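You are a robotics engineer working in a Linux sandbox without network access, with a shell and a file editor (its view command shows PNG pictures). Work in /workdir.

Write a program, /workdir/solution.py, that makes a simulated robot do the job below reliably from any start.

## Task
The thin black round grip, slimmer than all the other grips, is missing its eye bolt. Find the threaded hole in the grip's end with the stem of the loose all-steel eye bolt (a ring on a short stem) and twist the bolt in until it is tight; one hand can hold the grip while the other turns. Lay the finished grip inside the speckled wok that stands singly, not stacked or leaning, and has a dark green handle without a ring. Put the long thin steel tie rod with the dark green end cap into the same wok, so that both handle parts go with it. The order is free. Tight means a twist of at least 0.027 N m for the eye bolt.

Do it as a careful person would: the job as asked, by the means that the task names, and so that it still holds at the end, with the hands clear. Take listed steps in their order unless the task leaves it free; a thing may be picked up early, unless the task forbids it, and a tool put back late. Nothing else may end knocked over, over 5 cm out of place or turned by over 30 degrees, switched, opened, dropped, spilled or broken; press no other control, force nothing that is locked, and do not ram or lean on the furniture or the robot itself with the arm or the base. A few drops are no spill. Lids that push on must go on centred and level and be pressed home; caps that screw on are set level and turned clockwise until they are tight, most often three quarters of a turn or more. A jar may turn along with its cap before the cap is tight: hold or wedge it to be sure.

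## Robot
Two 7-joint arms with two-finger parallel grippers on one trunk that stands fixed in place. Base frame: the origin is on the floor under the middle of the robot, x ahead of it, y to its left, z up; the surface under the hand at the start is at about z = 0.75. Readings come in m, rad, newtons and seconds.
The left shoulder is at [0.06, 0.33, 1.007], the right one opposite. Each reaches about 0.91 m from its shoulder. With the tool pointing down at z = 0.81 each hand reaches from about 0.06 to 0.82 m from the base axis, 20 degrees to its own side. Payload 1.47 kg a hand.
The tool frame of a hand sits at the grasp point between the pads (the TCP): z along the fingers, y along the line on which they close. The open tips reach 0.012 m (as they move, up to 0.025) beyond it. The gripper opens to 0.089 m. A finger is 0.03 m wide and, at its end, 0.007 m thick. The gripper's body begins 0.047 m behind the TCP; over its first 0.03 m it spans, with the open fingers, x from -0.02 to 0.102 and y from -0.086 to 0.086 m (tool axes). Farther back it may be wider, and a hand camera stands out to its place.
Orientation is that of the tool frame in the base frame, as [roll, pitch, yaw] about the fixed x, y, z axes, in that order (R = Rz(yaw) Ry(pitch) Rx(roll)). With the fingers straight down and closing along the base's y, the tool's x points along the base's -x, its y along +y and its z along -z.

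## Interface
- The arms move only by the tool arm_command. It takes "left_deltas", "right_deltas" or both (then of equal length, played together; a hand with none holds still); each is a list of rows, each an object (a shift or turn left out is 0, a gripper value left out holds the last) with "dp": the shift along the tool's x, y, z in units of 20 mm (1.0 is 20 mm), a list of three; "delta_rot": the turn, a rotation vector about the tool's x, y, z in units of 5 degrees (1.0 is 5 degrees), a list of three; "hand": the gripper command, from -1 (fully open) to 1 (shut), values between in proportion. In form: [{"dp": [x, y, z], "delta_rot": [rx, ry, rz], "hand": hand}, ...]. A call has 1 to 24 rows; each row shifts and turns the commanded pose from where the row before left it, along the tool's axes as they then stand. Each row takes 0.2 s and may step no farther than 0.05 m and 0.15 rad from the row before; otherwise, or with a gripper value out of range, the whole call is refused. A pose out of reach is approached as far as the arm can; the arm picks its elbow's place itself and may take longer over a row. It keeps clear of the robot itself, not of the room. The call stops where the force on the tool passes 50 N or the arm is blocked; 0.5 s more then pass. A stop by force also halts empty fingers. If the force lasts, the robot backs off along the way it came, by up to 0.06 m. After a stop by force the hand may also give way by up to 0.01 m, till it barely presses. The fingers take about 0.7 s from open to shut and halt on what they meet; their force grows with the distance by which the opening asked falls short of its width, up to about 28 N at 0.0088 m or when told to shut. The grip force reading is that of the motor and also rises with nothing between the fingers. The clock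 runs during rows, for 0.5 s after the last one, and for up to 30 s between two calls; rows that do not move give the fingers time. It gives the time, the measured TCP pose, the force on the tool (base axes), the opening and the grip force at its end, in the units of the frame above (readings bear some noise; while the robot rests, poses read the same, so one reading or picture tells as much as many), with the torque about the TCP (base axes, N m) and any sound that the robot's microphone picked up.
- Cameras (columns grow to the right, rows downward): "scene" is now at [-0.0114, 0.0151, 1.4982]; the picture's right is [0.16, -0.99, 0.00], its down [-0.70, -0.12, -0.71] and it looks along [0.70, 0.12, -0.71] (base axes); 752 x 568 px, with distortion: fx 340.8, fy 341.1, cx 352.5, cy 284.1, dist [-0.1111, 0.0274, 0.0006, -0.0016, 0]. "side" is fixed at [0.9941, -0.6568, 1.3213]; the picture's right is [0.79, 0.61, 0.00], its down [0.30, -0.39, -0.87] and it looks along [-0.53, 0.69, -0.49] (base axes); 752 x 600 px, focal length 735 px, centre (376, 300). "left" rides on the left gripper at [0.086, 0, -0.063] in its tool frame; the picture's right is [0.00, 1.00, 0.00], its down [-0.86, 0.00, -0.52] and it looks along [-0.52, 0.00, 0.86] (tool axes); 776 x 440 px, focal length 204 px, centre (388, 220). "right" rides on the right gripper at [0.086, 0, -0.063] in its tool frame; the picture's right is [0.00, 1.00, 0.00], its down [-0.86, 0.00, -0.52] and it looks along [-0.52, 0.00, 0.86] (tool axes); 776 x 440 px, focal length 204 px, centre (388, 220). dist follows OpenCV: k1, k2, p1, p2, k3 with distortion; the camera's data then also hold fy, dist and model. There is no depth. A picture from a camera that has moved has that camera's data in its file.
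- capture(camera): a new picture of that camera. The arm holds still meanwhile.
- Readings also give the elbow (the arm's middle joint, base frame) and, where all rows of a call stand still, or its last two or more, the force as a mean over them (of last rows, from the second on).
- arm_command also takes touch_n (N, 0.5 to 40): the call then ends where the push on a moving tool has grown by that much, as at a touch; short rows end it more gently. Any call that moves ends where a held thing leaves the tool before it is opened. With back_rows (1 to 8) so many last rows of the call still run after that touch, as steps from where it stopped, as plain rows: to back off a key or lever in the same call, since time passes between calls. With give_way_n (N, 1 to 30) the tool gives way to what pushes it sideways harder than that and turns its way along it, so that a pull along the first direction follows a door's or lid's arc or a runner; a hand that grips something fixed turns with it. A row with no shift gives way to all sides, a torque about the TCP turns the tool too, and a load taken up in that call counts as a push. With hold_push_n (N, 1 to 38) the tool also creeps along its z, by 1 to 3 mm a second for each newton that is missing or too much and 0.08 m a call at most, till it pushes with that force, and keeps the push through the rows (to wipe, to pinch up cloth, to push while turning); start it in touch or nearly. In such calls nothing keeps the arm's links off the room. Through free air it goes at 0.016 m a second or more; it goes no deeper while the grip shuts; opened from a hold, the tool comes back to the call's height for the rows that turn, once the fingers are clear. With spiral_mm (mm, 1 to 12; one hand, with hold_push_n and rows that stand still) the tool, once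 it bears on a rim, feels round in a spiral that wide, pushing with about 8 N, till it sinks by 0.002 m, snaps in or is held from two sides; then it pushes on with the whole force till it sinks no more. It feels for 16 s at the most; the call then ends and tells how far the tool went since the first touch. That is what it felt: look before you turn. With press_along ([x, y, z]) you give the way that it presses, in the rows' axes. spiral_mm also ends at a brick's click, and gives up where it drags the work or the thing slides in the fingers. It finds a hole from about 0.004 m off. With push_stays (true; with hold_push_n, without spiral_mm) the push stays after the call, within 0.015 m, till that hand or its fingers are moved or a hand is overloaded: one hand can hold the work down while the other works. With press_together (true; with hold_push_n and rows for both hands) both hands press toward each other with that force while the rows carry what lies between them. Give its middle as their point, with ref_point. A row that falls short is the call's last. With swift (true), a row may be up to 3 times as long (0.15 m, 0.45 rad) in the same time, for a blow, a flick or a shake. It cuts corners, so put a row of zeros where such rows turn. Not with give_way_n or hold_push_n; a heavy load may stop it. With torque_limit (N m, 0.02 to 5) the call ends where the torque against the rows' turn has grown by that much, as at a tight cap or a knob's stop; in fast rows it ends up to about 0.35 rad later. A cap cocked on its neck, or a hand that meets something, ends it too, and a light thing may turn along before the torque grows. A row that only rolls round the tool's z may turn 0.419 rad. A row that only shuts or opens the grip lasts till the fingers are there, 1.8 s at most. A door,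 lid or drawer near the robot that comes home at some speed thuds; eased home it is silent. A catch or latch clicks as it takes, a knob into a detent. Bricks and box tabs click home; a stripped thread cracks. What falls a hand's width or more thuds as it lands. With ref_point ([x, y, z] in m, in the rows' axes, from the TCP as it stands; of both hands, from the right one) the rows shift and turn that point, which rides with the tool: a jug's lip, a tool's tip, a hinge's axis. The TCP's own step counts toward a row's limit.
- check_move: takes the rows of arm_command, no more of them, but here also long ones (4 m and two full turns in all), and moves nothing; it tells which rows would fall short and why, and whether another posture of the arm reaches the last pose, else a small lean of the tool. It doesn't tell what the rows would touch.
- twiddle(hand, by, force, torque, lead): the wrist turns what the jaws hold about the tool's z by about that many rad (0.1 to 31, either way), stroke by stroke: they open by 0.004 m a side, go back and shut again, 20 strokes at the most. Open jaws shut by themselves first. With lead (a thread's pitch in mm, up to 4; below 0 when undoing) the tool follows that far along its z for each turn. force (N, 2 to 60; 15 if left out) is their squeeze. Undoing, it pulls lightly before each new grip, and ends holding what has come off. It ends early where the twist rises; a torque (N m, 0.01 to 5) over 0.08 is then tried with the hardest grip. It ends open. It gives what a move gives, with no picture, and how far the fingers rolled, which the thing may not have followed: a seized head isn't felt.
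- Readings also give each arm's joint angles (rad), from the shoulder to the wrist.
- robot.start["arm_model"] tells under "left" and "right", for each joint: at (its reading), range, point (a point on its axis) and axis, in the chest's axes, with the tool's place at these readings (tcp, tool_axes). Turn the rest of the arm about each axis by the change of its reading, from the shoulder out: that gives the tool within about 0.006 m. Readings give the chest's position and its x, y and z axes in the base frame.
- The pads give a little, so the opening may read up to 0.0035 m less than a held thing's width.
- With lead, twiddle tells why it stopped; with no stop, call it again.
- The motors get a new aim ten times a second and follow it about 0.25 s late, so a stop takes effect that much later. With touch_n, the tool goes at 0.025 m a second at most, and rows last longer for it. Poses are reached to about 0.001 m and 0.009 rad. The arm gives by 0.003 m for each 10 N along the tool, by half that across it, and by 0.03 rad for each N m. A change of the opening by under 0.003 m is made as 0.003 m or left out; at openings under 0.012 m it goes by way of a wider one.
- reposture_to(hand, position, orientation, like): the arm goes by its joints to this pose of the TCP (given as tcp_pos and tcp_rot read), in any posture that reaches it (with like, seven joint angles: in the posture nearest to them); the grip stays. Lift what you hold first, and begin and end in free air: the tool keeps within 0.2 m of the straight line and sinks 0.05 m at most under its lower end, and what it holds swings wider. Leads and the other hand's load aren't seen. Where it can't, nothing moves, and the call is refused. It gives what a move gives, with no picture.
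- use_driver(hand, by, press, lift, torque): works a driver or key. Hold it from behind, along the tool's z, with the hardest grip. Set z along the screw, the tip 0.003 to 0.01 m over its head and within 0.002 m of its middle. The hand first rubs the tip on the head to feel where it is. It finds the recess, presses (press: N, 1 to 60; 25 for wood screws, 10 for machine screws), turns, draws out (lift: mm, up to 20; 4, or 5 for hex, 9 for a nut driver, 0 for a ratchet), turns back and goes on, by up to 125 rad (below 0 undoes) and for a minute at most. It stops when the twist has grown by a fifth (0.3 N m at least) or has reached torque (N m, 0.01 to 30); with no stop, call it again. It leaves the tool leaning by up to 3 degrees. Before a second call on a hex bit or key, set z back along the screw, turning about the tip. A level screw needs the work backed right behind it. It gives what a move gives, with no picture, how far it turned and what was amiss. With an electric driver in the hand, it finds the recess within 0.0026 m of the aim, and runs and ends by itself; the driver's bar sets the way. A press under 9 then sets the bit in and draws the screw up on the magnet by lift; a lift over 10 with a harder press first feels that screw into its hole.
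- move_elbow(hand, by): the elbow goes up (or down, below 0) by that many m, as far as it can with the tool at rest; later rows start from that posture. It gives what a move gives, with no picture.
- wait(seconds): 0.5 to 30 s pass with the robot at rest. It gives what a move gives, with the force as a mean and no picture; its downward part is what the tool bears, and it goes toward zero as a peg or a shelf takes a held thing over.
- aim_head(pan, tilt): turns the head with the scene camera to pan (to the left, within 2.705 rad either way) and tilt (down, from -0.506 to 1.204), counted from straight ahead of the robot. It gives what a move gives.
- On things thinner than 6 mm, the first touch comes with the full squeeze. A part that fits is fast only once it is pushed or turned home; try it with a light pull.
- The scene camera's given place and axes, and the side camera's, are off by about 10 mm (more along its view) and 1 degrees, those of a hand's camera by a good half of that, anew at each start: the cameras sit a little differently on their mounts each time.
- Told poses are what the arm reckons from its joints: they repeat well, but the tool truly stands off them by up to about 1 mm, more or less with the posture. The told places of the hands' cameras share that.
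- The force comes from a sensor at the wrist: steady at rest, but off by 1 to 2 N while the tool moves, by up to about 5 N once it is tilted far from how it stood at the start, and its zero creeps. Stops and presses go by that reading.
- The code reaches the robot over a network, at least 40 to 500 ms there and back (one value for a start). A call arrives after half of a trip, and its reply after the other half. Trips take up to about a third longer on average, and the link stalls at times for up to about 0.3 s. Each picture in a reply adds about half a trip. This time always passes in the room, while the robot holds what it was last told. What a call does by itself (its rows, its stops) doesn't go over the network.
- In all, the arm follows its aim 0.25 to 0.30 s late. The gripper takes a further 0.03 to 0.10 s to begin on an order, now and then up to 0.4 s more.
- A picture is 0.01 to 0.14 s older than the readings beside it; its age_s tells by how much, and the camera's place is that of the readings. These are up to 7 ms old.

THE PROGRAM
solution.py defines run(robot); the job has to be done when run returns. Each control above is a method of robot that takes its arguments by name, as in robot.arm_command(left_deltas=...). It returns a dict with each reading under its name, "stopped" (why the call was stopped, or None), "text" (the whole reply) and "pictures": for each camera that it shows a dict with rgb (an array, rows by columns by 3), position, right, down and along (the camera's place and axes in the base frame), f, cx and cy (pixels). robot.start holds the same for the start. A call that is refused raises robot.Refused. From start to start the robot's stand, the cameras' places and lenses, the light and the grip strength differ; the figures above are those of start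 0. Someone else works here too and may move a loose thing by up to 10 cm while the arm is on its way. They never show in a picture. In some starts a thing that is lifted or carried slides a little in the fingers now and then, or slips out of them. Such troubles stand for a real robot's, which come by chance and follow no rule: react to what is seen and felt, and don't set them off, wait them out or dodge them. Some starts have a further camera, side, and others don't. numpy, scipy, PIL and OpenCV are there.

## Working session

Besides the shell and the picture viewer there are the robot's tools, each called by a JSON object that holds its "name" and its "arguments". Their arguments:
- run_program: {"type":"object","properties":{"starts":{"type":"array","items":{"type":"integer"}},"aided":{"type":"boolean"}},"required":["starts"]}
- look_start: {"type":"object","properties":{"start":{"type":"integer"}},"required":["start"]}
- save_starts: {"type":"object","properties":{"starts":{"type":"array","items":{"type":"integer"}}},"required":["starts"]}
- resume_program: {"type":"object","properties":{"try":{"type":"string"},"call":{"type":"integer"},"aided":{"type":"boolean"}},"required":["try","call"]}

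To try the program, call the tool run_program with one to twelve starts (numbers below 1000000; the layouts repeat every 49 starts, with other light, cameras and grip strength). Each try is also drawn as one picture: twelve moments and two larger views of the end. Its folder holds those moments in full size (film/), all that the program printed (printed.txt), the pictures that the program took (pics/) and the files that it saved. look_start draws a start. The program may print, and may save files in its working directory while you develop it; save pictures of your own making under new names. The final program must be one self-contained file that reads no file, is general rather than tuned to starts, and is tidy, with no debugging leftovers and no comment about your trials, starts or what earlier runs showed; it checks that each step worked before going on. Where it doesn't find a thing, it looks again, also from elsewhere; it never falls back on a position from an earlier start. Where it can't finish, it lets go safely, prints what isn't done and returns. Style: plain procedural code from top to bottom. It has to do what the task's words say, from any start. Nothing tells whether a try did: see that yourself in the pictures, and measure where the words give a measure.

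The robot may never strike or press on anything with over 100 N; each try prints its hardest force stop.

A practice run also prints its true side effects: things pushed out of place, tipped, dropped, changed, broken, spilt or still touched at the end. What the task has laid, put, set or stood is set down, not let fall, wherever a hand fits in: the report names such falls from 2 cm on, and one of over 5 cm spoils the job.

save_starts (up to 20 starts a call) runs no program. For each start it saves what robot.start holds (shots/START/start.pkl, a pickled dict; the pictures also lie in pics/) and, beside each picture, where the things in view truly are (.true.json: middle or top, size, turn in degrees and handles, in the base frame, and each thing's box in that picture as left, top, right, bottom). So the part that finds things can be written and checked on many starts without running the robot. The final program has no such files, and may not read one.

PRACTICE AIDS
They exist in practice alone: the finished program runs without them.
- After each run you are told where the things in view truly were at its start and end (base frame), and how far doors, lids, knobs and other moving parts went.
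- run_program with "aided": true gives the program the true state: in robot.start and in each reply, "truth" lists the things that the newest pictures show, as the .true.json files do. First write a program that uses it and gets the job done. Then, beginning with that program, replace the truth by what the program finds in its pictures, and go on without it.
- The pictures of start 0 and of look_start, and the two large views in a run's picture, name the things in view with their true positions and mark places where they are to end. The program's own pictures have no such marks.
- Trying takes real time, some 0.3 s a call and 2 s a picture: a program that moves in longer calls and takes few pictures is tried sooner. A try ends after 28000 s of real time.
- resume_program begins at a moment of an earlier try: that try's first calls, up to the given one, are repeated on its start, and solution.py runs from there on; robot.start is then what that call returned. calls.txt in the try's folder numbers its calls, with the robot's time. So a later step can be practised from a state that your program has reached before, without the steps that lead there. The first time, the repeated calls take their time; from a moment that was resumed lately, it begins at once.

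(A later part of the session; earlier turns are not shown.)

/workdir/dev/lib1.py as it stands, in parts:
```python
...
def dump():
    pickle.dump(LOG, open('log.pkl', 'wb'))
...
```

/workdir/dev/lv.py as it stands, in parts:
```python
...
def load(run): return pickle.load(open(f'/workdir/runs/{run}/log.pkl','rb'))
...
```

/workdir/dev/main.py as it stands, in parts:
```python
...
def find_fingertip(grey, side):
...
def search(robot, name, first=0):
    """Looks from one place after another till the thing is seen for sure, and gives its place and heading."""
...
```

{"name": "run_program", "arguments": {"starts": [88,89,90,91,92,93,94,95,96,97,98,99]}}

```text
start 88: the program ran to its end; ended at 431 s after 180 calls; force stops 0; side effects: none; picture: runs/031_start88/film.png
truly, at the start (base frame, m): thin round grip middle [0.356, -0.105, 0.761], turned -90.0 degrees; wok top [0.737, 0.098, 0.753], turned -75.0 degrees; handle tie rod middle [0.442, 0.113, 0.764], turned -90.0 degrees; speckled wok middle [0.737, 0.098, 0.794], turned -75.0 degrees; tie rod end cap middle [0.415, 0.113, 0.764], slid to 0.0002 (shut 0.0, open 0.08); wok handle middle [0.673, 0.329, 0.811], turned -74.0 degrees; eye bolt middle [0.419, -0.01, 0.752], turned -90.0 degrees; nut middle [0.711, 0.255, 0.815], turned 16.0 degrees
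truly, at the end (base frame, m): thin round grip middle [0.699, 0.113, 0.768], turned -5.0 degrees; wok top [0.737, 0.098, 0.753], turned -75.0 degrees; handle tie rod middle [0.721, 0.095, 0.767], turned -13.0 degrees; speckled wok middle [0.737, 0.098, 0.794], turned -75.0 degrees; wok handle middle [0.673, 0.33, 0.811], turned -74.0 degrees; nut middle [0.711, 0.255, 0.815], turned 16.0 degrees; bare wok middle [0.72, -0.474, 0.849], turned 108.0 degrees; bare wok middle [0.72, -0.474, 0.842], turned 90.0 degrees; bare wok middle [0.72, -0.474, 0.834], turned 126.0 degrees; eye bolt middle [0.639, -0.288, 0.77], turned -90.0 degrees; bare wok middle [0.72, -0.474, 0.827], turned 108.0 degrees
truly, parts that move: tie rod end cap slides from 0 (shut) to 80 (open) mm: 0.2 at the start, 0.1 to 0.2 on the way, 0.1 at the end
All done.

start 89: the program ran to its end; ended at 501 s after 249 calls; force stops 0; side effects: none; picture: runs/031_start89/film.png
truly, at the start (base frame, m): thin round grip middle [0.306, -0.105, 0.761], turned -90.0 degrees; wok top [0.687, 0.098, 0.753], turned -75.0 degrees; handle tie rod middle [0.392, 0.113, 0.764], turned -90.0 degrees; speckled wok middle [0.687, 0.098, 0.794], turned -75.0 degrees; tie rod end cap middle [0.365, 0.113, 0.764], slid to 0.0002 (shut 0.0, open 0.08); wok handle middle [0.623, 0.33, 0.811], turned -74.0 degrees; nut middle [0.661, 0.255, 0.815], turned 16.0 degrees; eye bolt middle [0.369, -0.01, 0.752], turned -90.0 degrees; eye bolt middle [0.588, -0.238, 0.796], turned -90.0 degrees; eye bolt middle [0.601, -0.189, 0.77], turned -90.0 degrees; screwdriver middle [0.692, 0.127, 0.773], turned 6.0 degrees; eye bolt middle [0.607, -0.255, 0.77], turned -90.0 degrees; eye bolt middle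 [0.589, -0.288, 0.77], turned -90.0 degrees; patterned rag middle [0.631, -0.072, 0.752], its own corners [[0.563, -0.086, 0.755], [0.57, -0.05, 0.753], [0.694, -0.059, 0.753], [0.688, -0.095, 0.755]], 41% lying open; thick round grip middle [0.673, -0.238, 0.796], turned -90.0 degrees; wok handle middle [0.697, -0.18, 0.793], turned -175.0 degrees
truly, at the end (base frame, m): thin round grip middle [0.654, 0.114, 0.767], turned 173.0 degrees; wok top [0.687, 0.098, 0.753], turned -75.0 degrees; handle tie rod middle [0.677, 0.099, 0.767], turned 0.0 degrees; speckled wok middle [0.687, 0.098, 0.794], turned -75.0 degrees; wok handle middle [0.623, 0.33, 0.811], turned -74.0 degrees; nut middle [0.661, 0.255, 0.815], turned 16.0 degrees; bare wok middle [0.67, -0.474, 0.849], turned 108.0 degrees; bare wok middle [0.67, -0.474, 0.842], turned 90.0 degrees; bare wok middle [0.67, -0.474, 0.834], turned 126.0 degrees; bare wok middle [0.67, -0.474, 0.827], turned 108.0 degrees; bare wok middle [0.67, -0.474, 0.82], turned 90.0 degrees; bare wok middle [0.67, -0.474, 0.813], turned 126.0 degrees; eye bolt middle [0.589, -0.288, 0.77], turned -90.0 degrees; bare wok middle [0.67, -0.474, 0.806], turned 108.0 degrees; bare wok middle [0.67, -0.474, 0.798], turned 90.0 degrees; bare wok middle [0.67, -0.474, 0.791], turned 126.0 degrees
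truly, parts that move: tie rod end cap slides from 0 (shut) to 80 (open) mm: 0.2 at the start, 0 to 0.2 on the way, -0 at the end
Setback: the left hand was stopped on its way
Setback: the left hand was stopped on its way
Setback: the right hand has no good hold
Setback: the right hand was stopped on its way
All done.

start 90: the program ran to its end; ended at 359 s after 171 calls; force stops 0; side effects: none; picture: runs/031_start90/film.png
truly, at the start (base frame, m): thin round grip middle [0.356, -0.105, 0.761], turned -90.0 degrees; wok top [0.737, 0.098, 0.753], turned -75.0 degrees; handle tie rod middle [0.442, 0.113, 0.764], turned -90.0 degrees; speckled wok middle [0.737, 0.098, 0.794], turned -75.0 degrees; tie rod end cap middle [0.415, 0.113, 0.764], slid to 0.0002 (shut 0.0, open 0.08); eye bolt middle [0.638, -0.238, 0.796], turned -90.0 degrees; eye bolt middle [0.419, -0.01, 0.752], turned -90.0 degrees; eye bolt middle [0.651, -0.189, 0.77], turned -90.0 degrees; wok handle middle [0.673, 0.329, 0.811], turned -74.0 degrees; nut middle [0.711, 0.255, 0.815], turned 16.0 degrees; eye bolt middle [0.657, -0.255, 0.77], turned -90.0 degrees; eye bolt middle [0.639, -0.288, 0.77], turned -90.0 degrees; thick round grip middle [0.723, -0.238, 0.796], turned -90.0 degrees; patterned rag middle [0.681, -0.072, 0.752], its own corners [[0.613, -0.086, 0.755], [0.62, -0.05, 0.753], [0.744, -0.059, 0.753], [0.738, -0.095, 0.755]], 41% lying open; wok handle middle [0.747, -0.18, 0.793], turned -175.0 degrees; eyeless round grip middle [0.72, -0.222, 0.77], turned -90.0 degrees
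truly, at the end (base frame, m): thin round grip middle [0.7, 0.112, 0.768], turned -2.0 degrees; wok top [0.737, 0.098, 0.753], turned -75.0 degrees; handle tie rod middle [0.729, 0.083, 0.767], turned -9.0 degrees; speckled wok middle [0.737, 0.098, 0.794], turned -75.0 degrees; wok handle middle [0.673, 0.33, 0.811], turned -74.0 degrees; nut middle [0.711, 0.255, 0.815], turned 16.0 degrees; bare wok middle [0.72, -0.474, 0.849], turned 108.0 degrees; bare wok middle [0.72, -0.474, 0.842], turned 90.0 degrees; bare wok middle [0.72, -0.474, 0.834], turned 126.0 degrees; eye bolt middle [0.639, -0.288, 0.77], turned -90.0 degrees; bare wok middle [0.72, -0.474, 0.827], turned 108.0 degrees
truly, parts that move: tie rod end cap slides from 0 (shut) to 80 (open) mm: 0.2 at the start, 0.2 to 2.3 on the way, 1.4 at the end
All done.

start 91: the program ran to its end; ended at 516 s after 256 calls; force stops 0; side effects: none; picture: runs/031_start91/film.png
truly, at the start (base frame, m): thin round grip middle [0.306, -0.105, 0.761], turned -90.0 degrees; wok top [0.687, 0.098, 0.753], turned -75.0 degrees; handle tie rod middle [0.392, 0.113, 0.764], turned -90.0 degrees; speckled wok middle [0.687, 0.098, 0.794], turned -75.0 degrees; tie rod end cap middle [0.365, 0.113, 0.764], slid to 0.0002 (shut 0.0, open 0.08); wok handle middle [0.623, 0.33, 0.811], turned -74.0 degrees; eye bolt middle [0.369, -0.01, 0.752], turned -90.0 degrees; eye bolt middle [0.588, -0.238, 0.796], turned -90.0 degrees; eye bolt middle [0.601, -0.189, 0.77], turned -90.0 degrees
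truly, at the end (base frame, m): thin round grip middle [0.651, 0.112, 0.767], turned 173.0 degrees; wok top [0.687, 0.098, 0.753], turned -75.0 degrees; handle tie rod middle [0.675, 0.099, 0.767], turned -1.0 degrees; speckled wok middle [0.687, 0.098, 0.794], turned -75.0 degrees; wok handle middle [0.623, 0.33, 0.811], turned -74.0 degrees; bare wok middle [0.67, -0.474, 0.849], turned 108.0 degrees; bare wok middle [0.67, -0.474, 0.842], turned 90.0 degrees; bare wok middle [0.67, -0.474, 0.834], turned 126.0 degrees; bare wok middle [0.67, -0.474, 0.827], turned 108.0 degrees; bare wok middle [0.67, -0.474, 0.82], turned 90.0 degrees; bare wok middle [0.67, -0.474, 0.813], turned 126.0 degrees; eye bolt middle [0.589, -0.288, 0.77], turned -90.0 degrees; bare wok middle [0.67, -0.474, 0.806], turned 108.0 degrees; bare wok middle [0.67, -0.474, 0.798], turned 90.0 degrees; bare wok middle [0.67, -0.474, 0.791], turned 126.0 degrees; eye bolt middle [0.588, -0.238, 0.796], turned -90.0 degrees
truly, parts that move: tie rod end cap slides from 0 (shut) to 80 (open) mm: 0.2 at the start, -0 to 0.2 on the way, 0.1 at the end
Setback: the left hand was stopped on its way
Setback: the left hand was stopped on its way
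Setback: the left hand was stopped on its way
Setback: the left hand was stopped on its way
Setback: the left hand was stopped on its way
All done.

start 92: the program ran to its end; ended at 396 s after 195 calls; force stops 0; side effects: none; picture: runs/031_start92/film.png
truly, at the start (base frame, m): thin round grip middle [0.356, -0.105, 0.761], turned -90.0 degrees; wok top [0.737, 0.098, 0.753], turned -75.0 degrees; handle tie rod middle [0.442, 0.113, 0.764], turned -90.0 degrees; speckled wok middle [0.737, 0.098, 0.794], turned -75.0 degrees; tie rod end cap middle [0.415, 0.113, 0.764], slid to 0.0002 (shut 0.0, open 0.08); eye bolt middle [0.419, -0.01, 0.752], turned -90.0 degrees
truly, at the end (base frame, m): thin round grip middle [0.701, 0.115, 0.767], turned -7.0 degrees; wok top [0.737, 0.098, 0.753], turned -75.0 degrees; handle tie rod middle [0.723, 0.1, 0.767], turned -5.0 degrees; speckled wok middle [0.737, 0.098, 0.794], turned -75.0 degrees; wok handle middle [0.673, 0.33, 0.811], turned -74.0 degrees; bare wok middle [0.72, -0.474, 0.849], turned 108.0 degrees; bare wok middle [0.72, -0.474, 0.842], turned 90.0 degrees; bare wok middle [0.72, -0.474, 0.834], turned 126.0 degrees; eye bolt middle [0.639, -0.288, 0.77], turned -90.0 degrees; bare wok middle [0.72, -0.474, 0.827], turned 108.0 degrees
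truly, parts that move: tie rod end cap slides from 0 (shut) to 80 (open) mm: 0.2 at the start, 0.1 to 0.2 on the way, 0.1 at the end
Setback: the left hand was stopped on its way
Setback: the left hand was stopped on its way
All done.

start 93: the program ran to its end; ended at 447 s after 213 calls; force stops 0; side effects: none; picture: runs/031_start93/film.png
truly, at the start (base frame, m): thin round grip middle [0.306, -0.105, 0.761], turned -90.0 degrees; wok top [0.687, 0.098, 0.753], turned -75.0 degrees; handle tie rod middle [0.392, 0.113, 0.764], turned -90.0 degrees; speckled wok middle [0.687, 0.098, 0.794], turned -75.0 degrees; eye bolt middle [0.369, -0.01, 0.752], turned -90.0 degrees; tie rod end cap middle [0.365, 0.113, 0.764], slid to 0.0002 (shut 0.0, open 0.08); wok handle middle [0.623, 0.33, 0.811], turned -74.0 degrees; eye bolt middle [0.588, -0.238, 0.796], turned -90.0 degrees; eye bolt middle [0.601, -0.189, 0.77], turned -90.0 degrees; eye bolt middle [0.607, -0.255, 0.77], turned -90.0 degrees; eye bolt middle [0.589, -0.288, 0.77], turned -90.0 degrees; patterned rag middle [0.631, -0.072, 0.752], its own corners [[0.563, -0.086, 0.755], [0.57, -0.05, 0.753], [0.694, -0.059, 0.753], [0.688, -0.095, 0.755]], 41% lying open; thick round grip middle [0.673, -0.238, 0.796], turned -90.0 degrees; wok handle middle [0.697, -0.18, 0.793], turned -175.0 degrees; eyeless round grip middle [0.67, -0.222, 0.77], turned -90.0 degrees; thick round grip middle [0.687, -0.189, 0.77], turned -90.0 degrees
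truly, at the end (base frame, m): thin round grip middle [0.643, 0.107, 0.769], turned 13.0 degrees; wok top [0.687, 0.098, 0.753], turned -75.0 degrees; handle tie rod middle [0.676, 0.092, 0.767], turned -129.0 degrees; speckled wok middle [0.687, 0.098, 0.794], turned -75.0 degrees; wok handle middle [0.623, 0.33, 0.811], turned -74.0 degrees; bare wok middle [0.67, -0.474, 0.849], turned 108.0 degrees; bare wok middle [0.67, -0.474, 0.842], turned 90.0 degrees; bare wok middle [0.67, -0.474, 0.834], turned 126.0 degrees; bare wok middle [0.67, -0.474, 0.827], turned 108.0 degrees; bare wok middle [0.67, -0.474, 0.82], turned 90.0 degrees; bare wok middle [0.67, -0.474, 0.813], turned 126.0 degrees; eye bolt middle [0.589, -0.288, 0.77], turned -90.0 degrees; bare wok middle [0.67, -0.474, 0.806], turned 108.0 degrees; bare wok middle [0.67, -0.474, 0.798], turned 90.0 degrees; bare wok middle [0.67, -0.474, 0.791], turned 126.0 degrees; eye bolt middle [0.588, -0.238, 0.796], turned -90.0 degrees
truly, parts that move: tie rod end cap slides from 0 (shut) to 80 (open) mm: 0.2 at the start, 0.2 to 1.6 on the way, 0.5 at the end
Setback: the right hand has no good hold
Setback: the right hand was stopped on its way
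All done.

start 94: the program ran to its end; ended at 362 s after 177 calls; force stops 0; side effects: none; picture: runs/031_start94/film.png
truly, at the start (base frame, m): thin round grip middle [0.356, -0.105, 0.761], turned -90.0 degrees; wok top [0.737, 0.098, 0.753], turned -75.0 degrees; handle tie rod middle [0.442, 0.113, 0.764], turned -90.0 degrees; speckled wok middle [0.737, 0.098, 0.794], turned -75.0 degrees; eye bolt middle [0.419, -0.01, 0.752], turned -90.0 degrees; eye bolt middle [0.638, -0.238, 0.796], turned -90.0 degrees; eye bolt middle [0.651, -0.189, 0.77], turned -90.0 degrees; eye bolt middle [0.657, -0.255, 0.77], turned -90.0 degrees; eye bolt middle [0.639, -0.288, 0.77], turned -90.0 degrees; tie rod end cap middle [0.415, 0.113, 0.764], slid to 0.0002 (shut 0.0, open 0.08); thick round grip middle [0.723, -0.238, 0.796], turned -90.0 degrees; patterned rag middle [0.681, -0.072, 0.752], its own corners [[0.613, -0.086, 0.755], [0.62, -0.05, 0.753], [0.744, -0.059, 0.753], [0.738, -0.095, 0.755]], 41% lying open; wok handle middle [0.747, -0.18, 0.793], turned -175.0 degrees; eyeless round grip middle [0.72, -0.222, 0.77], turned -90.0 degrees; thick round grip middle [0.737, -0.189, 0.77], turned -90.0 degrees; wok handle middle [0.734, -0.292, 0.798], turned 3.0 degrees
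truly, at the end (base frame, m): thin round grip middle [0.684, 0.109, 0.772], turned -7.0 degrees; wok top [0.737, 0.098, 0.753], turned -75.0 degrees; handle tie rod middle [0.721, 0.099, 0.767], turned -3.0 degrees; speckled wok middle [0.737, 0.098, 0.794], turned -75.0 degrees; wok handle middle [0.673, 0.33, 0.811], turned -74.0 degrees; bare wok middle [0.72, -0.474, 0.849], turned 108.0 degrees; bare wok middle [0.72, -0.474, 0.842], turned 90.0 degrees; bare wok middle [0.72, -0.474, 0.834], turned 126.0 degrees; eye bolt middle [0.639, -0.288, 0.77], turned -90.0 degrees; bare wok middle [0.72, -0.474, 0.827], turned 108.0 degrees
truly, parts that move: tie rod end cap slides from 0 (shut) to 80 (open) mm: 0.2 at the start, 0.1 to 0.2 on the way, 0.2 at the end
All done.

start 95: the program ran to its end; ended at 571 s after 267 calls; force stops 0; side effects: none; picture: runs/031_start95/film.png
truly, at the start (base frame, m): thin round grip middle [0.356, -0.105, 0.761], turned -90.0 degrees; wok top [0.737, 0.098, 0.753], turned -75.0 degrees; handle tie rod middle [0.442, 0.113, 0.764], turned -90.0 degrees; speckled wok middle [0.737, 0.098, 0.794], turned -75.0 degrees; tie rod end cap middle [0.415, 0.113, 0.764], slid to 0.0002 (shut 0.0, open 0.08); eye bolt middle [0.419, -0.01, 0.752], turned -90.0 degrees; eye bolt middle [0.638, -0.238, 0.796], turned -90.0 degrees; nut middle [0.679, 0.245, 0.815], turned 16.0 degrees; eye bolt middle [0.651, -0.189, 0.77], turned -90.0 degrees; wok handle middle [0.673, 0.329, 0.811], turned -74.0 degrees
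truly, at the end (base frame, m): thin round grip middle [0.698, 0.109, 0.768], turned -178.0 degrees; wok top [0.737, 0.098, 0.753], turned -75.0 degrees; handle tie rod middle [0.723, 0.094, 0.767], turned 5.0 degrees; speckled wok middle [0.737, 0.098, 0.794], turned -75.0 degrees; nut middle [0.679, 0.245, 0.815], turned 16.0 degrees; wok handle middle [0.673, 0.33, 0.811], turned -74.0 degrees; bare wok middle [0.72, -0.474, 0.849], turned 108.0 degrees; bare wok middle [0.72, -0.474, 0.842], turned 90.0 degrees; bare wok middle [0.72, -0.474, 0.834], turned 126.0 degrees; eye bolt middle [0.639, -0.288, 0.77], turned -90.0 degrees; bare wok middle [0.72, -0.474, 0.827], turned 108.0 degrees
truly, parts that move: tie rod end cap slides from 0 (shut) to 80 (open) mm: 0.2 at the start, 0.2 to 0.3 on the way, 0.2 at the end
Setback: the right hand was stopped on its way
Setback: the left hand was stopped on its way
Setback: the left hand was stopped on its way
Setback: the left hand was stopped on its way
Setback: the left hand was stopped on its way
All done.

start 96: the program ran to its end; ended at 31 s after 28 calls; force stops 0; side effects: none; picture: runs/031_start96/film.png
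truly, at the start (base frame, m): thin round grip middle [0.356, -0.105, 0.761], turned -90.0 degrees; wok top [0.737, 0.098, 0.753], turned -74.0 degrees; handle tie rod middle [0.442, 0.113, 0.764], turned -90.0 degrees; speckled wok middle [0.737, 0.098, 0.794], turned -74.0 degrees; tie rod end cap middle [0.415, 0.113, 0.764], slid to 0.0002 (shut 0.0, open 0.08); eye bolt middle [0.419, -0.01, 0.752], turned -90.0 degrees; wok handle middle [0.672, 0.33, 0.811], turned -74.0 degrees
truly, at the end (base frame, m): thin round grip middle [0.356, -0.105, 0.761], turned -90.0 degrees; wok top [0.737, 0.098, 0.753], turned -74.0 degrees; handle tie rod middle [0.442, 0.113, 0.764], turned -90.0 degrees; speckled wok middle [0.737, 0.098, 0.794], turned -74.0 degrees; tie rod end cap middle [0.415, 0.113, 0.764], slid to 0.0002 (shut 0.0, open 0.08); eye bolt middle [0.419, -0.01, 0.752], turned -90.0 degrees; wok handle middle [0.672, 0.33, 0.811], turned -74.0 degrees; bare wok middle [0.72, -0.474, 0.849], turned 108.0 degrees; bare wok middle [0.72, -0.474, 0.842], turned 90.0 degrees; bare wok middle [0.72, -0.474, 0.834], turned 126.0 degrees; eye bolt middle [0.639, -0.288, 0.77], turned -90.0 degrees; bare wok middle [0.72, -0.474, 0.827], turned 108.0 degrees
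truly, parts that move: tie rod end cap slides from 0 (shut) to 80 (open) mm: 0.2 at the start, 0.2 to 0.2 on the way, 0.2 at the end
Setback: the left camera does not show the fingertips clearly
Setback: the left camera does not show the fingertips clearly
Not done: laying the tie rod into the wok, screwing the eye bolt tight, laying the grip into the wok

start 97: the program ran to its end; ended at 907 s after 433 calls; force stops 0; side effects: none; picture: runs/031_start97/film.png
truly, at the start (base frame, m): thin round grip middle [0.356, -0.105, 0.761], turned -90.0 degrees; wok top [0.737, 0.098, 0.753], turned -75.0 degrees; handle tie rod middle [0.442, 0.113, 0.764], turned -90.0 degrees; speckled wok middle [0.737, 0.098, 0.794], turned -75.0 degrees; tie rod end cap middle [0.415, 0.113, 0.764], slid to 0.0002 (shut 0.0, open 0.08); eye bolt middle [0.419, -0.01, 0.752], turned -90.0 degrees; eye bolt middle [0.638, -0.238, 0.796], turned -90.0 degrees
truly, at the end (base frame, m): thin round grip middle [0.701, 0.113, 0.767], turned -178.0 degrees; wok top [0.737, 0.098, 0.753], turned -75.0 degrees; handle tie rod middle [0.725, 0.089, 0.767], turned -3.0 degrees; speckled wok middle [0.737, 0.098, 0.794], turned -75.0 degrees; wok handle middle [0.673, 0.33, 0.811], turned -74.0 degrees; nut middle [0.696, 0.245, 0.803], turned 15.0 degrees; nut middle [0.711, 0.255, 0.815], turned 16.0 degrees; bare wok middle [0.72, -0.474, 0.849], turned 108.0 degrees; bare wok middle [0.72, -0.474, 0.842], turned 90.0 degrees; bare wok middle [0.72, -0.474, 0.834], turned 126.0 degrees; eye bolt middle [0.639, -0.288, 0.77], turned -90.0 degrees; bare wok middle [0.72, -0.474, 0.827], turned 108.0 degrees
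truly, parts that move: tie rod end cap slides from 0 (shut) to 80 (open) mm: 0.2 at the start, 0.2 to 4 on the way, 3.8 at the end
Setback: the right hand was stopped on its way
Setback: the left hand was stopped on its way
Setback: the right hand was stopped on its way
Setback: the left hand was stopped on its way
Setback: the right hand was stopped on its way
Setback: the left hand was stopped on its way
Setback: the left hand was stopped on its way
All done.

start 98: the program ran to its end; ended at 548 s after 257 calls; force stops 0; side effects: none; picture: runs/031_start98/film.png
truly, at the start (base frame, m): thin round grip middle [0.356, -0.155, 0.761], turned -90.0 degrees; wok top [0.737, 0.048, 0.753], turned -75.0 degrees; handle tie rod middle [0.442, 0.063, 0.764], turned -90.0 degrees; speckled wok middle [0.737, 0.048, 0.794], turned -75.0 degrees; tie rod end cap middle [0.415, 0.063, 0.764], slid to 0.0002 (shut 0.0, open 0.08); eye bolt middle [0.419, -0.06, 0.752], turned -90.0 degrees; eye bolt middle [0.638, -0.288, 0.796], turned -90.0 degrees; eye bolt middle [0.651, -0.239, 0.77], turned -90.0 degrees; eye bolt middle [0.657, -0.305, 0.77], turned -90.0 degrees; eye bolt middle [0.639, -0.338, 0.77], turned -90.0 degrees; patterned rag middle [0.681, -0.122, 0.752], its own corners [[0.613, -0.136, 0.755], [0.62, -0.1, 0.753], [0.744, -0.109, 0.753], [0.738, -0.145, 0.755]], 41% lying open; thick round grip middle [0.723, -0.288, 0.796], turned -90.0 degrees; wok handle middle [0.747, -0.23, 0.793], turned -175.0 degrees; eyeless round grip middle [0.72, -0.272, 0.77], turned -90.0 degrees; wok handle middle [0.673, 0.279, 0.811], turned -74.0 degrees; thick round grip middle [0.737, -0.239, 0.77], turned -90.0 degrees
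truly, at the end (base frame, m): thin round grip middle [0.699, 0.061, 0.767], turned 14.0 degrees; wok top [0.737, 0.048, 0.753], turned -75.0 degrees; handle tie rod middle [0.725, 0.038, 0.767], turned -6.0 degrees; speckled wok middle [0.737, 0.048, 0.794], turned -75.0 degrees; wok handle middle [0.673, 0.28, 0.811], turned -74.0 degrees; nut middle [0.711, 0.205, 0.815], turned 16.0 degrees; eye bolt middle [0.639, -0.338, 0.77], turned -90.0 degrees; eye bolt middle [0.638, -0.288, 0.796], turned -90.0 degrees; bare wok middle [0.72, -0.524, 0.849], turned 108.0 degrees; bare wok middle [0.72, -0.524, 0.842], turned 90.0 degrees; bare wok middle [0.72, -0.524, 0.834], turned 126.0 degrees; bare wok middle [0.72, -0.524, 0.827], turned 108.0 degrees
truly, parts that move: tie rod end cap slides from 0 (shut) to 80 (open) mm: 0.2 at the start, 0.2 to 3.7 on the way, 3.7 at the end
Setback: the right hand was stopped on its way
Setback: the left hand was stopped on its way
Setback: the left hand was stopped on its way
All done.

start 99: the program ran to its end; ended at 354 s after 176 calls; force stops 0; side effects: none; picture: runs/031_start99/film.png
truly, at the start (base frame, m): thin round grip middle [0.306, -0.155, 0.761], turned -90.0 degrees; wok top [0.687, 0.048, 0.753], turned -75.0 degrees; handle tie rod middle [0.392, 0.063, 0.764], turned -90.0 degrees; speckled wok middle [0.687, 0.048, 0.794], turned -75.0 degrees; wok handle middle [0.623, 0.28, 0.811], turned -74.0 degrees; tie rod end cap middle [0.365, 0.063, 0.764], slid to 0.0002 (shut 0.0, open 0.08); eye bolt middle [0.369, -0.06, 0.752], turned -90.0 degrees; eye bolt middle [0.588, -0.288, 0.796], turned -90.0 degrees; eye bolt middle [0.601, -0.239, 0.77], turned -90.0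 degrees; patterned rag middle [0.631, -0.122, 0.752], its own corners [[0.563, -0.136, 0.755], [0.57, -0.1, 0.753], [0.694, -0.109, 0.753], [0.688, -0.145, 0.755]], 41% lying open; screwdriver middle [0.692, 0.077, 0.773], turned 6.0 degrees; eye bolt middle [0.607, -0.305, 0.77], turned -90.0 degrees; eye bolt middle [0.589, -0.338, 0.77], turned -90.0 degrees
truly, at the end (base frame, m): thin round grip middle [0.643, 0.058, 0.77], turned 7.0 degrees; wok top [0.687, 0.048, 0.753], turned -75.0 degrees; handle tie rod middle [0.673, 0.047, 0.767], turned -1.0 degrees; speckled wok middle [0.687, 0.048, 0.794], turned -75.0 degrees; wok handle middle [0.623, 0.28, 0.811], turned -74.0 degrees; eye bolt middle [0.589, -0.338, 0.77], turned -90.0 degrees; bare wok middle [0.67, -0.524, 0.849], turned 108.0 degrees; eye bolt middle [0.588, -0.288, 0.796], turned -90.0 degrees; bare wok middle [0.67, -0.524, 0.842], turned 90.0 degrees; bare wok middle [0.67, -0.524, 0.834], turned 126.0 degrees; bare wok middle [0.67, -0.524, 0.827], turned 108.0 degrees; bare wok middle [0.67, -0.524, 0.82], turned 90.0 degrees; bare wok middle [0.67, -0.524, 0.813], turned 126.0 degrees; bare wok middle [0.67, -0.524, 0.806], turned 108.0 degrees; eye bolt middle [0.607, -0.305, 0.77], turned -90.0 degrees; bare wok middle [0.67, -0.524, 0.798], turned 90.0 degrees
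truly, parts that move: tie rod end cap slides from 0 (shut) to 80 (open) mm: 0.2 at the start, -0 to 0.2 on the way, -0 at the end
All done.
```

```bash
cd /workdir && ls runs/031_start96 runs/031_start96/pics | head -60; cat runs/031_start96/calls.txt | cut -c1-150 | head -40
```

```text
runs/031_start96:
calls.txt
film
film.png
pics
printed.txt
solution.py

runs/031_start96/pics:
000_left.json
000_left.png
000_right.json
000_right.png
000_scene.json
000_scene.png
000_side.json
000_side.png
005_left.json
005_left.png
007_left.json
007_left.png
009_left.json
009_left.png
012_left.json
012_left.png
014_left.json
014_left.png
020_left.json
020_left.png
022_left.json
022_left.png
024_left.json
024_left.png
027_left.json
027_left.png
029_left.json
029_left.png
1 3.8 s arm_command
2 4.7 s arm_command
3 7.1 s arm_command
4 7.3 s capture
5 8.8 s arm_command
6 9.0 s capture
7 10.5 s arm_command
8 10.7 s capture
9 12.3 s arm_command
10 12.5 s capture
11 14.2 s arm_command
12 14.4 s capture
13 15.5 s arm_command
14 17.2 s arm_command
15 18.2 s arm_command
16 19.4 s arm_command
17 19.6 s capture
18 21.0 s arm_command
19 21.2 s capture
20 22.7 s arm_command
21 22.9 s capture
22 24.6 s arm_command
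23 24.8 s capture
24 26.5 s arm_command
25 26.7 s capture
26 27.8 s arm_command
27 28.8 s arm_command
28 31.0 s arm_command
```

```bash
cd /workdir && cat > dev/cal96.py <<'E'
import sys,json,glob,numpy as np,cv2
sys.path.insert(0,'dev')
import main as M
run=sys.argv[1]
fs=sorted(glob.glob('runs/%s/pics/*_left.png'%run))[1:6]
b=0;ims=[]
for f in fs:
    im=cv2.imread(f);j=json.load(open(f[:-4]+'.json'))
    b=np.maximum(b,np.float32(im).mean(axis=2))
    print(f,im.shape,{k:j[k] for k in j if k in('f','cx','cy')},M.find_fingertip(b,-1),M.find_fingertip(b,1))
    ims.append(im)
h,w=b.shape
top=np.hstack([ims[0],cv2.cvtColor(np.uint8(b),cv2.COLOR_GRAY2BGR)])
z=cv2.resize(cv2.cvtColor(np.uint8(b),cv2.COLOR_GRAY2BGR)[h//2-20:h//2+140,w//2-194:w//2+194],None,fx=4,fy=4,interpolation=cv2.INTER_CUBIC)
cv2.imwrite('view/a.png',np.vstack([top,z[:,:top.shape[1]]]))
E
python3 dev/cal96.py 031_start96
```

```text
runs/031_start96/pics/005_left.png (440, 776, 3) {'f': 204.2, 'cx': 388.0, 'cy': 220.0} (0.8356583118438721, array([259.75, 287.25])) (0.8521471619606018, array([487.75, 287.75]))
runs/031_start96/pics/007_left.png (440, 776, 3) {'f': 204.2, 'cx': 388.0, 'cy': 220.0} (0.8397002816200256, array([258.5, 286.5])) (0.8944836854934692, array([487.5, 287.5]))
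runs/031_start96/pics/009_left.png (440, 776, 3) {'f': 204.2, 'cx': 388.0, 'cy': 220.0} (0.8411928415298462, array([258.5, 286.5])) (0.8951839208602905, array([487.5, 287.5]))
runs/031_start96/pics/012_left.png (440, 776, 3) {'f': 204.2, 'cx': 388.0, 'cy': 220.0} (0.8362036347389221, array([258.5 , 286.75])) (0.899673581123352, array([487.25, 287.5 ]))
runs/031_start96/pics/014_left.png (440, 776, 3) {'f': 204.2, 'cx': 388.0, 'cy': 220.0} (0.835928201675415, array([258.5 , 286.75])) (0.8998549580574036, array([487.25, 287.5 ]))
```

View /workdir/view/a.png

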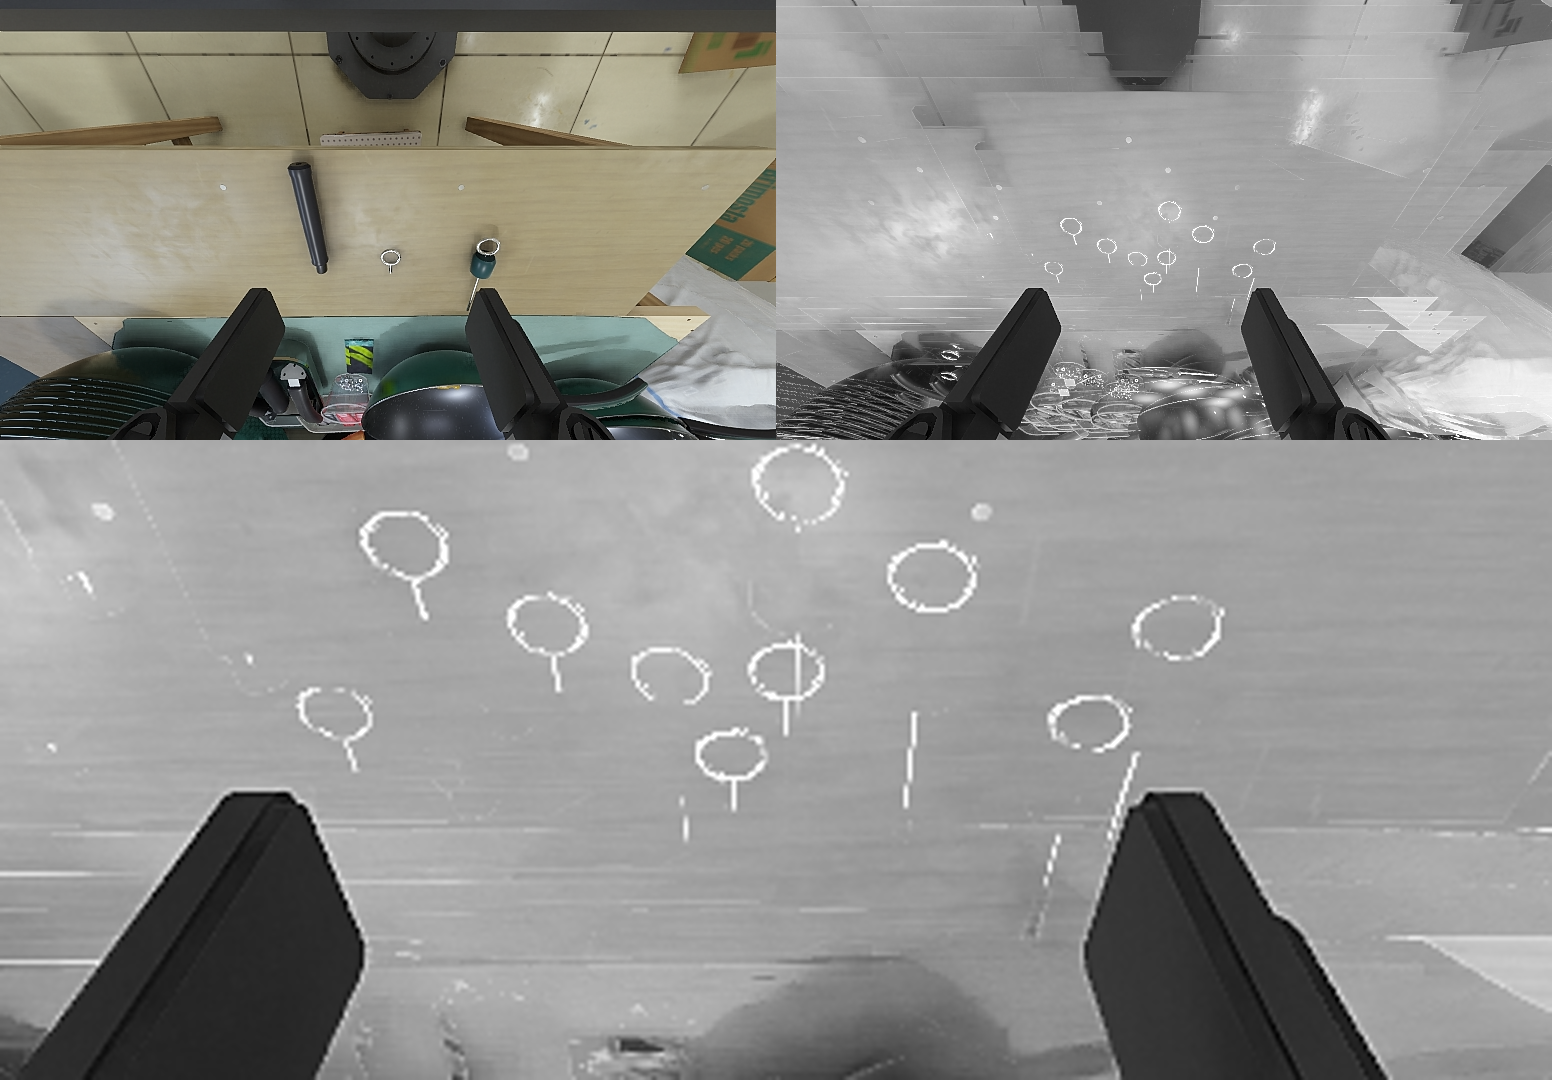

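```bash
cd /workdir && cat > dev/calall.py <<'E'
import sys,json,glob,numpy as np,cv2,re
sys.path.insert(0,'dev')
import main as M
seen={}
for run in sorted(glob.glob('runs/0[2-9][0-9]_start*')):
    n=int(run.split('_')[0][-3:]);s=int(re.search(r'start(\d+)',run).group(1))
    if n<15: continue
    fs=sorted(glob.glob(run+'/pics/*_left.png'))[1:3]
    if len(fs)<2: continue
    j=json.load(open(fs[0][:-4]+'.json'))
    if abs(j['position'][2]-0.983)>0.01: continue
    seen[s]=fs
rows=[]
for s,fs in sorted(seen.items()):
    b=np.maximum(*[np.float32(cv2.imread(f)).mean(axis=2) for f in fs])
    (a,p),(c,q)=M.find_fingertip(b,-1),M.find_fingertip(b,1)
    j=json.load(open(fs[0][:-4]+'.json'))
    rows.append((min(a,c),s,a,c,p,q,j['f'],np.linalg.norm(q-p)))
for r in sorted(rows,key=lambda r:r[0]):
    print('%d %.3f %.3f'%r[1:4],r[4],r[5],'f %.1f sep %.1f'%r[6:])
import pickle;pickle.dump(seen,open('dev/calfiles.pkl','wb'))
E
python3 dev/calall.py
```

```text
96 0.840 0.894 [258.5 286.5] [487.5 287.5] f 204.2 sep 229.0
52 0.879 0.854 [273.  284.5] [507. 283.] f 204.2 sep 234.0
43 0.871 0.888 [267.  270.5] [498.25 268.25] f 204.2 sep 231.3
86 0.977 0.876 [295. 281.] [522.5  281.25] f 204.2 sep 227.5
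44 0.964 0.885 [294. 258.] [507.25 255.75] f 204.2 sep 213.3
42 0.934 0.892 [278.5  265.75] [495.75 266.5 ] f 204.2 sep 217.3
4 0.933 0.899 [279.75 263.75] [498.25 263.5 ] f 204.2 sep 218.5
34 0.899 0.924 [266.25 272.5 ] [497.75 271.75] f 204.2 sep 231.5
0 0.902 0.922 [272.  274.5] [496.5 273. ] f 204.2 sep 224.5
95 0.991 0.904 [298.   264.25] [516.25 264.5 ] f 204.2 sep 218.3
68 0.909 0.915 [274.  265.5] [497.5 267. ] f 204.2 sep 223.5
21 0.930 0.910 [279.75 266.5 ] [497.25 264.75] f 204.2 sep 217.5
98 0.932 0.915 [278.25 269.25] [502.   270.25] f 204.2 sep 223.8
81 0.937 0.916 [280.75 272.5 ] [496.   272.25] f 204.2 sep 215.3
39 0.945 0.919 [285.5  280.75] [493.25 278.75] f 204.2 sep 207.8
56 0.920 0.930 [272.   276.75] [496. 277.] f 204.2 sep 224.0
22 0.968 0.932 [305.5  263.75] [488.  264.5] f 204.2 sep 182.5
35 0.943 0.933 [276.5 266. ] [492.   264.75] f 204.2 sep 215.5
41 0.934 0.979 [269.25 261.25] [472.5  266.25] f 204.2 sep 203.3
50 0.936 0.977 [267.75 278.5 ] [475.75 280.75] f 204.2 sep 208.0
80 0.936 0.964 [270.5 279.5] [489.5  280.75] f 204.2 sep 219.0
58 0.974 0.938 [288.25 262.  ] [498.   261.25] f 204.2 sep 209.8
91 0.985 0.938 [291.25 257.5 ] [466.75 258.25] f 204.2 sep 175.5
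82 0.975 0.940 [304.  261.5] [500.5  258.75] f 204.2 sep 196.5
87 0.980 0.941 [294.5  271.25] [483.75 273.  ] f 204.2 sep 189.3
59 0.983 0.942 [277.   272.75] [465.25 273.25] f 204.2 sep 188.3
83 0.989 0.942 [297.75 269.  ] [491.5  269.25] f 204.2 sep 193.8
45 0.984 0.942 [293.25 263.  ] [488.75 264.  ] f 204.2 sep 195.5
53 0.964 0.947 [293. 267.] [480.5 267. ] f 204.2 sep 187.5
54 0.947 0.953 [283.5  268.25] [483.25 267.5 ] f 204.2 sep 199.8
64 0.980 0.948 [291.75 281.75] [481.75 281.75] f 204.2 sep 190.0
33 0.977 0.950 [279.   262.75] [470.   265.25] f 204.2 sep 191.0
99 0.960 0.950 [283.25 258.25] [494.75 259.  ] f 204.2 sep 211.5
65 0.963 0.951 [284.25 258.5 ] [485.25 257.5 ] f 204.2 sep 201.0
88 0.996 0.951 [293.75 266.75] [493.5  268.25] f 204.2 sep 199.8
30 0.962 0.953 [283.   275.75] [494.75 272.75] f 204.2 sep 211.8
38 0.970 0.954 [284.25 257.  ] [493.5  256.75] f 204.2 sep 209.3
72 0.980 0.955 [289.75 283.25] [492.5  283.25] f 204.2 sep 202.8
5 0.993 0.957 [289.5  269.25] [491.5  268.25] f 204.2 sep 202.0
3 0.988 0.958 [295.75 255.  ] [480.75 256.5 ] f 204.2 sep 185.0
37 0.983 0.958 [288.  252.5] [496.   254.25] f 204.2 sep 208.0
1 0.994 0.958 [301.5 261. ] [501.75 261.25] f 204.2 sep 200.3
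92 0.959 0.977 [278.25 273.25] [481.25 272.25] f 204.2 sep 203.0
71 0.961 0.963 [303.   261.75] [480.25 262.25] f 204.2 sep 177.3
84 0.974 0.962 [281.25 275.25] [486.   276.25] f 204.2 sep 204.8
75 0.985 0.962 [294.  271.5] [492.   274.25] f 204.2 sep 198.0
78 0.995 0.963 [300.75 270.75] [502.25 269.5 ] f 204.2 sep 201.5
40 0.992 0.965 [288.75 272.5 ] [484.75 272.5 ] f 204.2 sep 196.0
36 0.987 0.965 [291.25 259.5 ] [477.25 257.5 ] f 204.2 sep 186.0
85 0.982 0.966 [294.5  262.25] [489.25 261.75] f 204.2 sep 194.8
2 0.996 0.967 [293.5 267. ] [497.5 267. ] f 204.2 sep 204.0
48 0.985 0.967 [282.75 272.25] [472.25 274.25] f 204.2 sep 189.5
77 0.969 0.983 [306.75 280.  ] [500.  279.5] f 204.2 sep 193.3
62 0.970 0.989 [274.   257.75] [471.75 258.75] f 204.2 sep 197.8
70 0.987 0.970 [296.5 256. ] [485. 257.] f 204.2 sep 188.5
66 0.986 0.971 [293.   269.75] [473.75 269.  ] f 204.2 sep 180.8
47 0.975 0.971 [297.5  262.75] [481.   260.75] f 204.2 sep 183.5
67 0.987 0.971 [290.   259.75] [493. 259.] f 204.2 sep 203.0
73 0.978 0.973 [290. 259.] [486.   259.25] f 204.2 sep 196.0
26 0.989 0.973 [287.75 261.5 ] [489.5 260. ] f 204.2 sep 201.8
94 0.990 0.974 [293.  264.5] [488.5 266. ] f 204.2 sep 195.5
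25 0.980 0.975 [292.75 259.  ] [483.25 258.5 ] f 204.2 sep 190.5
93 0.989 0.977 [291.5  263.75] [480.5  264.75] f 204.2 sep 189.0
60 0.988 0.978 [294.25 269.75] [480.75 270.  ] f 204.2 sep 186.5
89 0.979 0.982 [273.25 260.  ] [467.75 261.25] f 204.2 sep 194.5
61 0.979 0.986 [284. 262.] [483.25 263.  ] f 204.2 sep 199.3
19 0.991 0.982 [290.   261.25] [488.25 262.  ] f 204.2 sep 198.3
76 0.991 0.983 [292.25 253.  ] [473.25 253.5 ] f 204.2 sep 181.0
97 0.985 0.984 [285.25 264.25] [490.25 264.5 ] f 204.2 sep 205.0
51 0.990 0.985 [293.25 262.75] [483. 264.] f 204.2 sep 189.8
55 0.990 0.986 [286.75 268.5 ] [488.75 269.  ] f 204.2 sep 202.0
57 0.987 0.988 [285.5  255.75] [478.5 256.5] f 204.2 sep 193.0
46 0.988 0.987 [286.25 267.75] [483.  267.5] f 204.2 sep 196.8
79 0.992 0.988 [290.   275.75] [483.25 276.25] f 204.2 sep 193.3
63 0.997 0.988 [289.  264.5] [477.  265.5] f 204.2 sep 188.0
90 0.995 0.989 [290.25 267.25] [480.   267.25] f 204.2 sep 189.8
69 0.991 0.990 [284.75 263.75] [479.5 263.5] f 204.2 sep 194.8
49 0.992 0.992 [296.25 260.75] [484.   260.75] f 204.2 sep 187.8
74 0.996 0.993 [295.5  259.25] [487.   259.75] f 204.2 sep 191.5
32 0.997 0.994 [289.5 270. ] [483.25 270.75] f 204.2 sep 193.8
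```

```bash
cd /workdir && cat > dev/calvar.py <<'E'
import sys,json,glob,numpy as np,cv2,re,pickle
sys.path.insert(0,'dev')
import main as M
seen=pickle.load(open('dev/calfiles.pkl','rb'))
def tip(grey,side,scales,shears):
    left, top = grey.shape[1] // 2 + side * 100 - 70, grey.shape[0] // 2 + 5
    window = cv2.resize(grey[top:top + 110, left:left + 140], None, fx=4, fy=4, interpolation=cv2.INTER_CUBIC)
    best=(-1,)
    for sc in scales:
        for sh in shears:
            o=np.array([[-6, 0], [6, 0], [7, 2], [9.5, 3], [13, 17], [-16.5, 17]])*[-side,1]*1.0
            o[:,0]=o[:,0]*sc+o[:,1]*sh
            shape = cv2.fillPoly(np.ones((96, 144), np.float32), [np.int32((o+[18,7]) * 4)], 0)
            scores = cv2.matchTemplate(window, cv2.GaussianBlur(shape, (0, 0), 3), cv2.TM_CCOEFF_NORMED)
            _, score, _, corner = cv2.minMaxLoc(scores)
            if score>best[0]: best=(score,np.array(corner) / 4 + [left + 18, top + 7],sc,sh)
    return best
rows=[]
for s,fs in sorted(seen.items()):
    b=np.maximum(*[np.float32(cv2.imread(f)).mean(axis=2) for f in fs])
    (a,p),(c,q)=M.find_fingertip(b,-1),M.find_fingertip(b,1)
    A=tip(b,-1,(0.88,0.94,1,1.06,1.12,1.18),(-0.2,-0.1,0,0.1,0.2));B=tip(b,1,(0.88,0.94,1,1.06,1.12,1.18),(-0.2,-0.1,0,0.1,0.2))
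    rows.append((min(a,c),'%d %.2f %.2f -> %.2f %.2f'%(s,a,c,A[0],B[0]),A[1]-p,B[1]-q,A[2:],B[2:],round(np.linalg.norm(q-p))))
for r in sorted(rows,key=lambda r:r[0])[:22]+sorted(rows,key=lambda r:r[0])[-8:]:print(*r[1:])
E
python3 dev/calvar.py; cat dev/off.py
```

```text
96 0.84 0.89 -> 0.95 0.94 [-0.25  1.  ] [0.5 0.5] (1.18, 0.1) (1.12, -0.1) 229
52 0.88 0.85 -> 0.97 0.95 [0. 1.] [0. 1.] (1.18, 0.1) (1.18, -0.1) 234
43 0.87 0.89 -> 0.98 0.97 [-0.25  1.  ] [0.25 0.75] (1.18, 0.1) (1.18, -0.1) 231
86 0.98 0.88 -> 0.99 0.98 [-0.75  0.5 ] [0.5  0.75] (1.06, 0.1) (1.18, -0.1) 228
44 0.96 0.88 -> 0.98 0.97 [0.   0.25] [-0.25  1.  ] (1.06, 0) (1.18, 0) 213
42 0.93 0.89 -> 0.99 0.94 [0.   1.25] [0. 1.] (1.18, 0) (1.18, 0) 217
4 0.93 0.90 -> 0.99 0.96 [0. 1.] [-0.25  0.75] (1.18, 0) (1.18, 0) 219
34 0.90 0.92 -> 0.99 0.99 [-0.75  1.  ] [0.75 1.  ] (1.18, 0.1) (1.18, -0.1) 232
0 0.90 0.92 -> 0.99 0.98 [-0.5  1. ] [-0.25  1.  ] (1.18, 0.1) (1.18, 0) 225
95 0.99 0.90 -> 1.00 0.99 [0.  0.5] [1.   0.75] (1.06, 0) (1.18, -0.1) 218
68 0.91 0.91 -> 0.99 0.98 [0. 1.] [0.75 1.  ] (1.18, 0) (1.18, -0.1) 224
21 0.93 0.91 -> 0.98 0.96 [0. 1.] [-0.25  1.  ] (1.18, 0) (1.18, 0) 218
98 0.93 0.92 -> 0.99 0.99 [0.25 1.  ] [0.75 1.  ] (1.18, 0) (1.18, -0.1) 224
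81 0.94 0.92 -> 0.98 0.96 [-0.5   0.75] [0.75 0.75] (1.12, 0.1) (1.12, -0.1) 215
39 0.95 0.92 -> 0.97 0.95 [-0.5   0.25] [0.75 0.75] (1.06, 0.1) (1.12, -0.1) 208
56 0.92 0.93 -> 0.99 0.98 [0.25 1.25] [0.   1.25] (1.18, 0) (1.18, 0) 224
22 0.97 0.93 -> 0.99 0.93 [ 0.25 -0.75] [1. 0.] (0.88, 0) (1, -0.1) 183
35 0.94 0.93 -> 0.99 0.97 [0. 1.] [0.25 0.5 ] (1.18, 0) (1.12, 0) 216
41 0.93 0.98 -> 0.99 0.98 [-0.25  1.  ] [0.75 0.  ] (1.18, 0) (1, -0.1) 203
50 0.94 0.98 -> 0.99 0.98 [0. 1.] [1. 0.] (1.18, 0) (1, -0.1) 208
80 0.94 0.96 -> 0.99 0.99 [0.25 1.25] [0.75 0.5 ] (1.18, 0) (1.12, -0.1) 219
58 0.97 0.94 -> 0.99 0.99 [0.   0.25] [0.25 1.  ] (1.06, 0) (1.18, 0) 210
46 0.99 0.99 -> 0.99 0.99 [0.   0.25] [0. 0.] (1.06, 0) (1, 0) 197
79 0.99 0.99 -> 0.99 0.99 [0. 0.] [0. 0.] (1, 0) (1, 0) 193
63 1.00 0.99 -> 1.00 0.99 [0. 0.] [ 0.75 -0.5 ] (1, 0) (0.94, -0.1) 188
90 0.99 0.99 -> 0.99 0.99 [0. 0.] [0. 0.] (1, 0) (1, 0) 190
69 0.99 0.99 -> 0.99 0.99 [0.  0.5] [0. 0.] (1.06, 0) (1, 0) 195
49 0.99 0.99 -> 0.99 0.99 [ 0.25 -0.25] [0. 0.] (0.94, 0) (1, 0) 188
74 1.00 0.99 -> 1.00 0.99 [0. 0.] [0. 0.] (1, 0) (1, 0) 192
32 1.00 0.99 -> 1.00 0.99 [0. 0.] [0. 0.] (1, 0) (1, 0) 194
import sys;sys.path.insert(0,'/workdir/dev')
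from lv import *
import main as M
from scipy.spatial.transform import Rotation
np.set_printoptions(precision=1,suppress=True,linewidth=200)
class Fake:
    def __init__(s,p):s.p=p
    def capture(s,camera):return {'pictures':s.p}
def view(L,i):
    t,r,p=L[i];M.KNOWN.update(r['known']);M.KNOWN['table']=r['known'].get('table',M.at_height(M.KNOWN['wok']-[0.33,0,0],0.75));h='left' if 'left' in p else 'right'
    return M.look(Fake(p),h)
def raw(v,name,middle,reach):
    th=M.THINGS[name]
    _,place,_=M.best_match(v,th,middle,reach,np.radians(np.arange(0,360,10)),th['pitch'])
    _,place,a=M.best_match(v,th,place,0.015,np.radians(np.arange(0,360,3)),0.001)
    return M.best_match(v,th,place,0.002,a+np.radians(np.arange(-6,6.1,0.5)),0.0005)
def tcp(L,i,h='left'):
    return np.array([q for _,q,_ in L[:i] if 'time' in q][-1][h+'_tcp_pos'])
```

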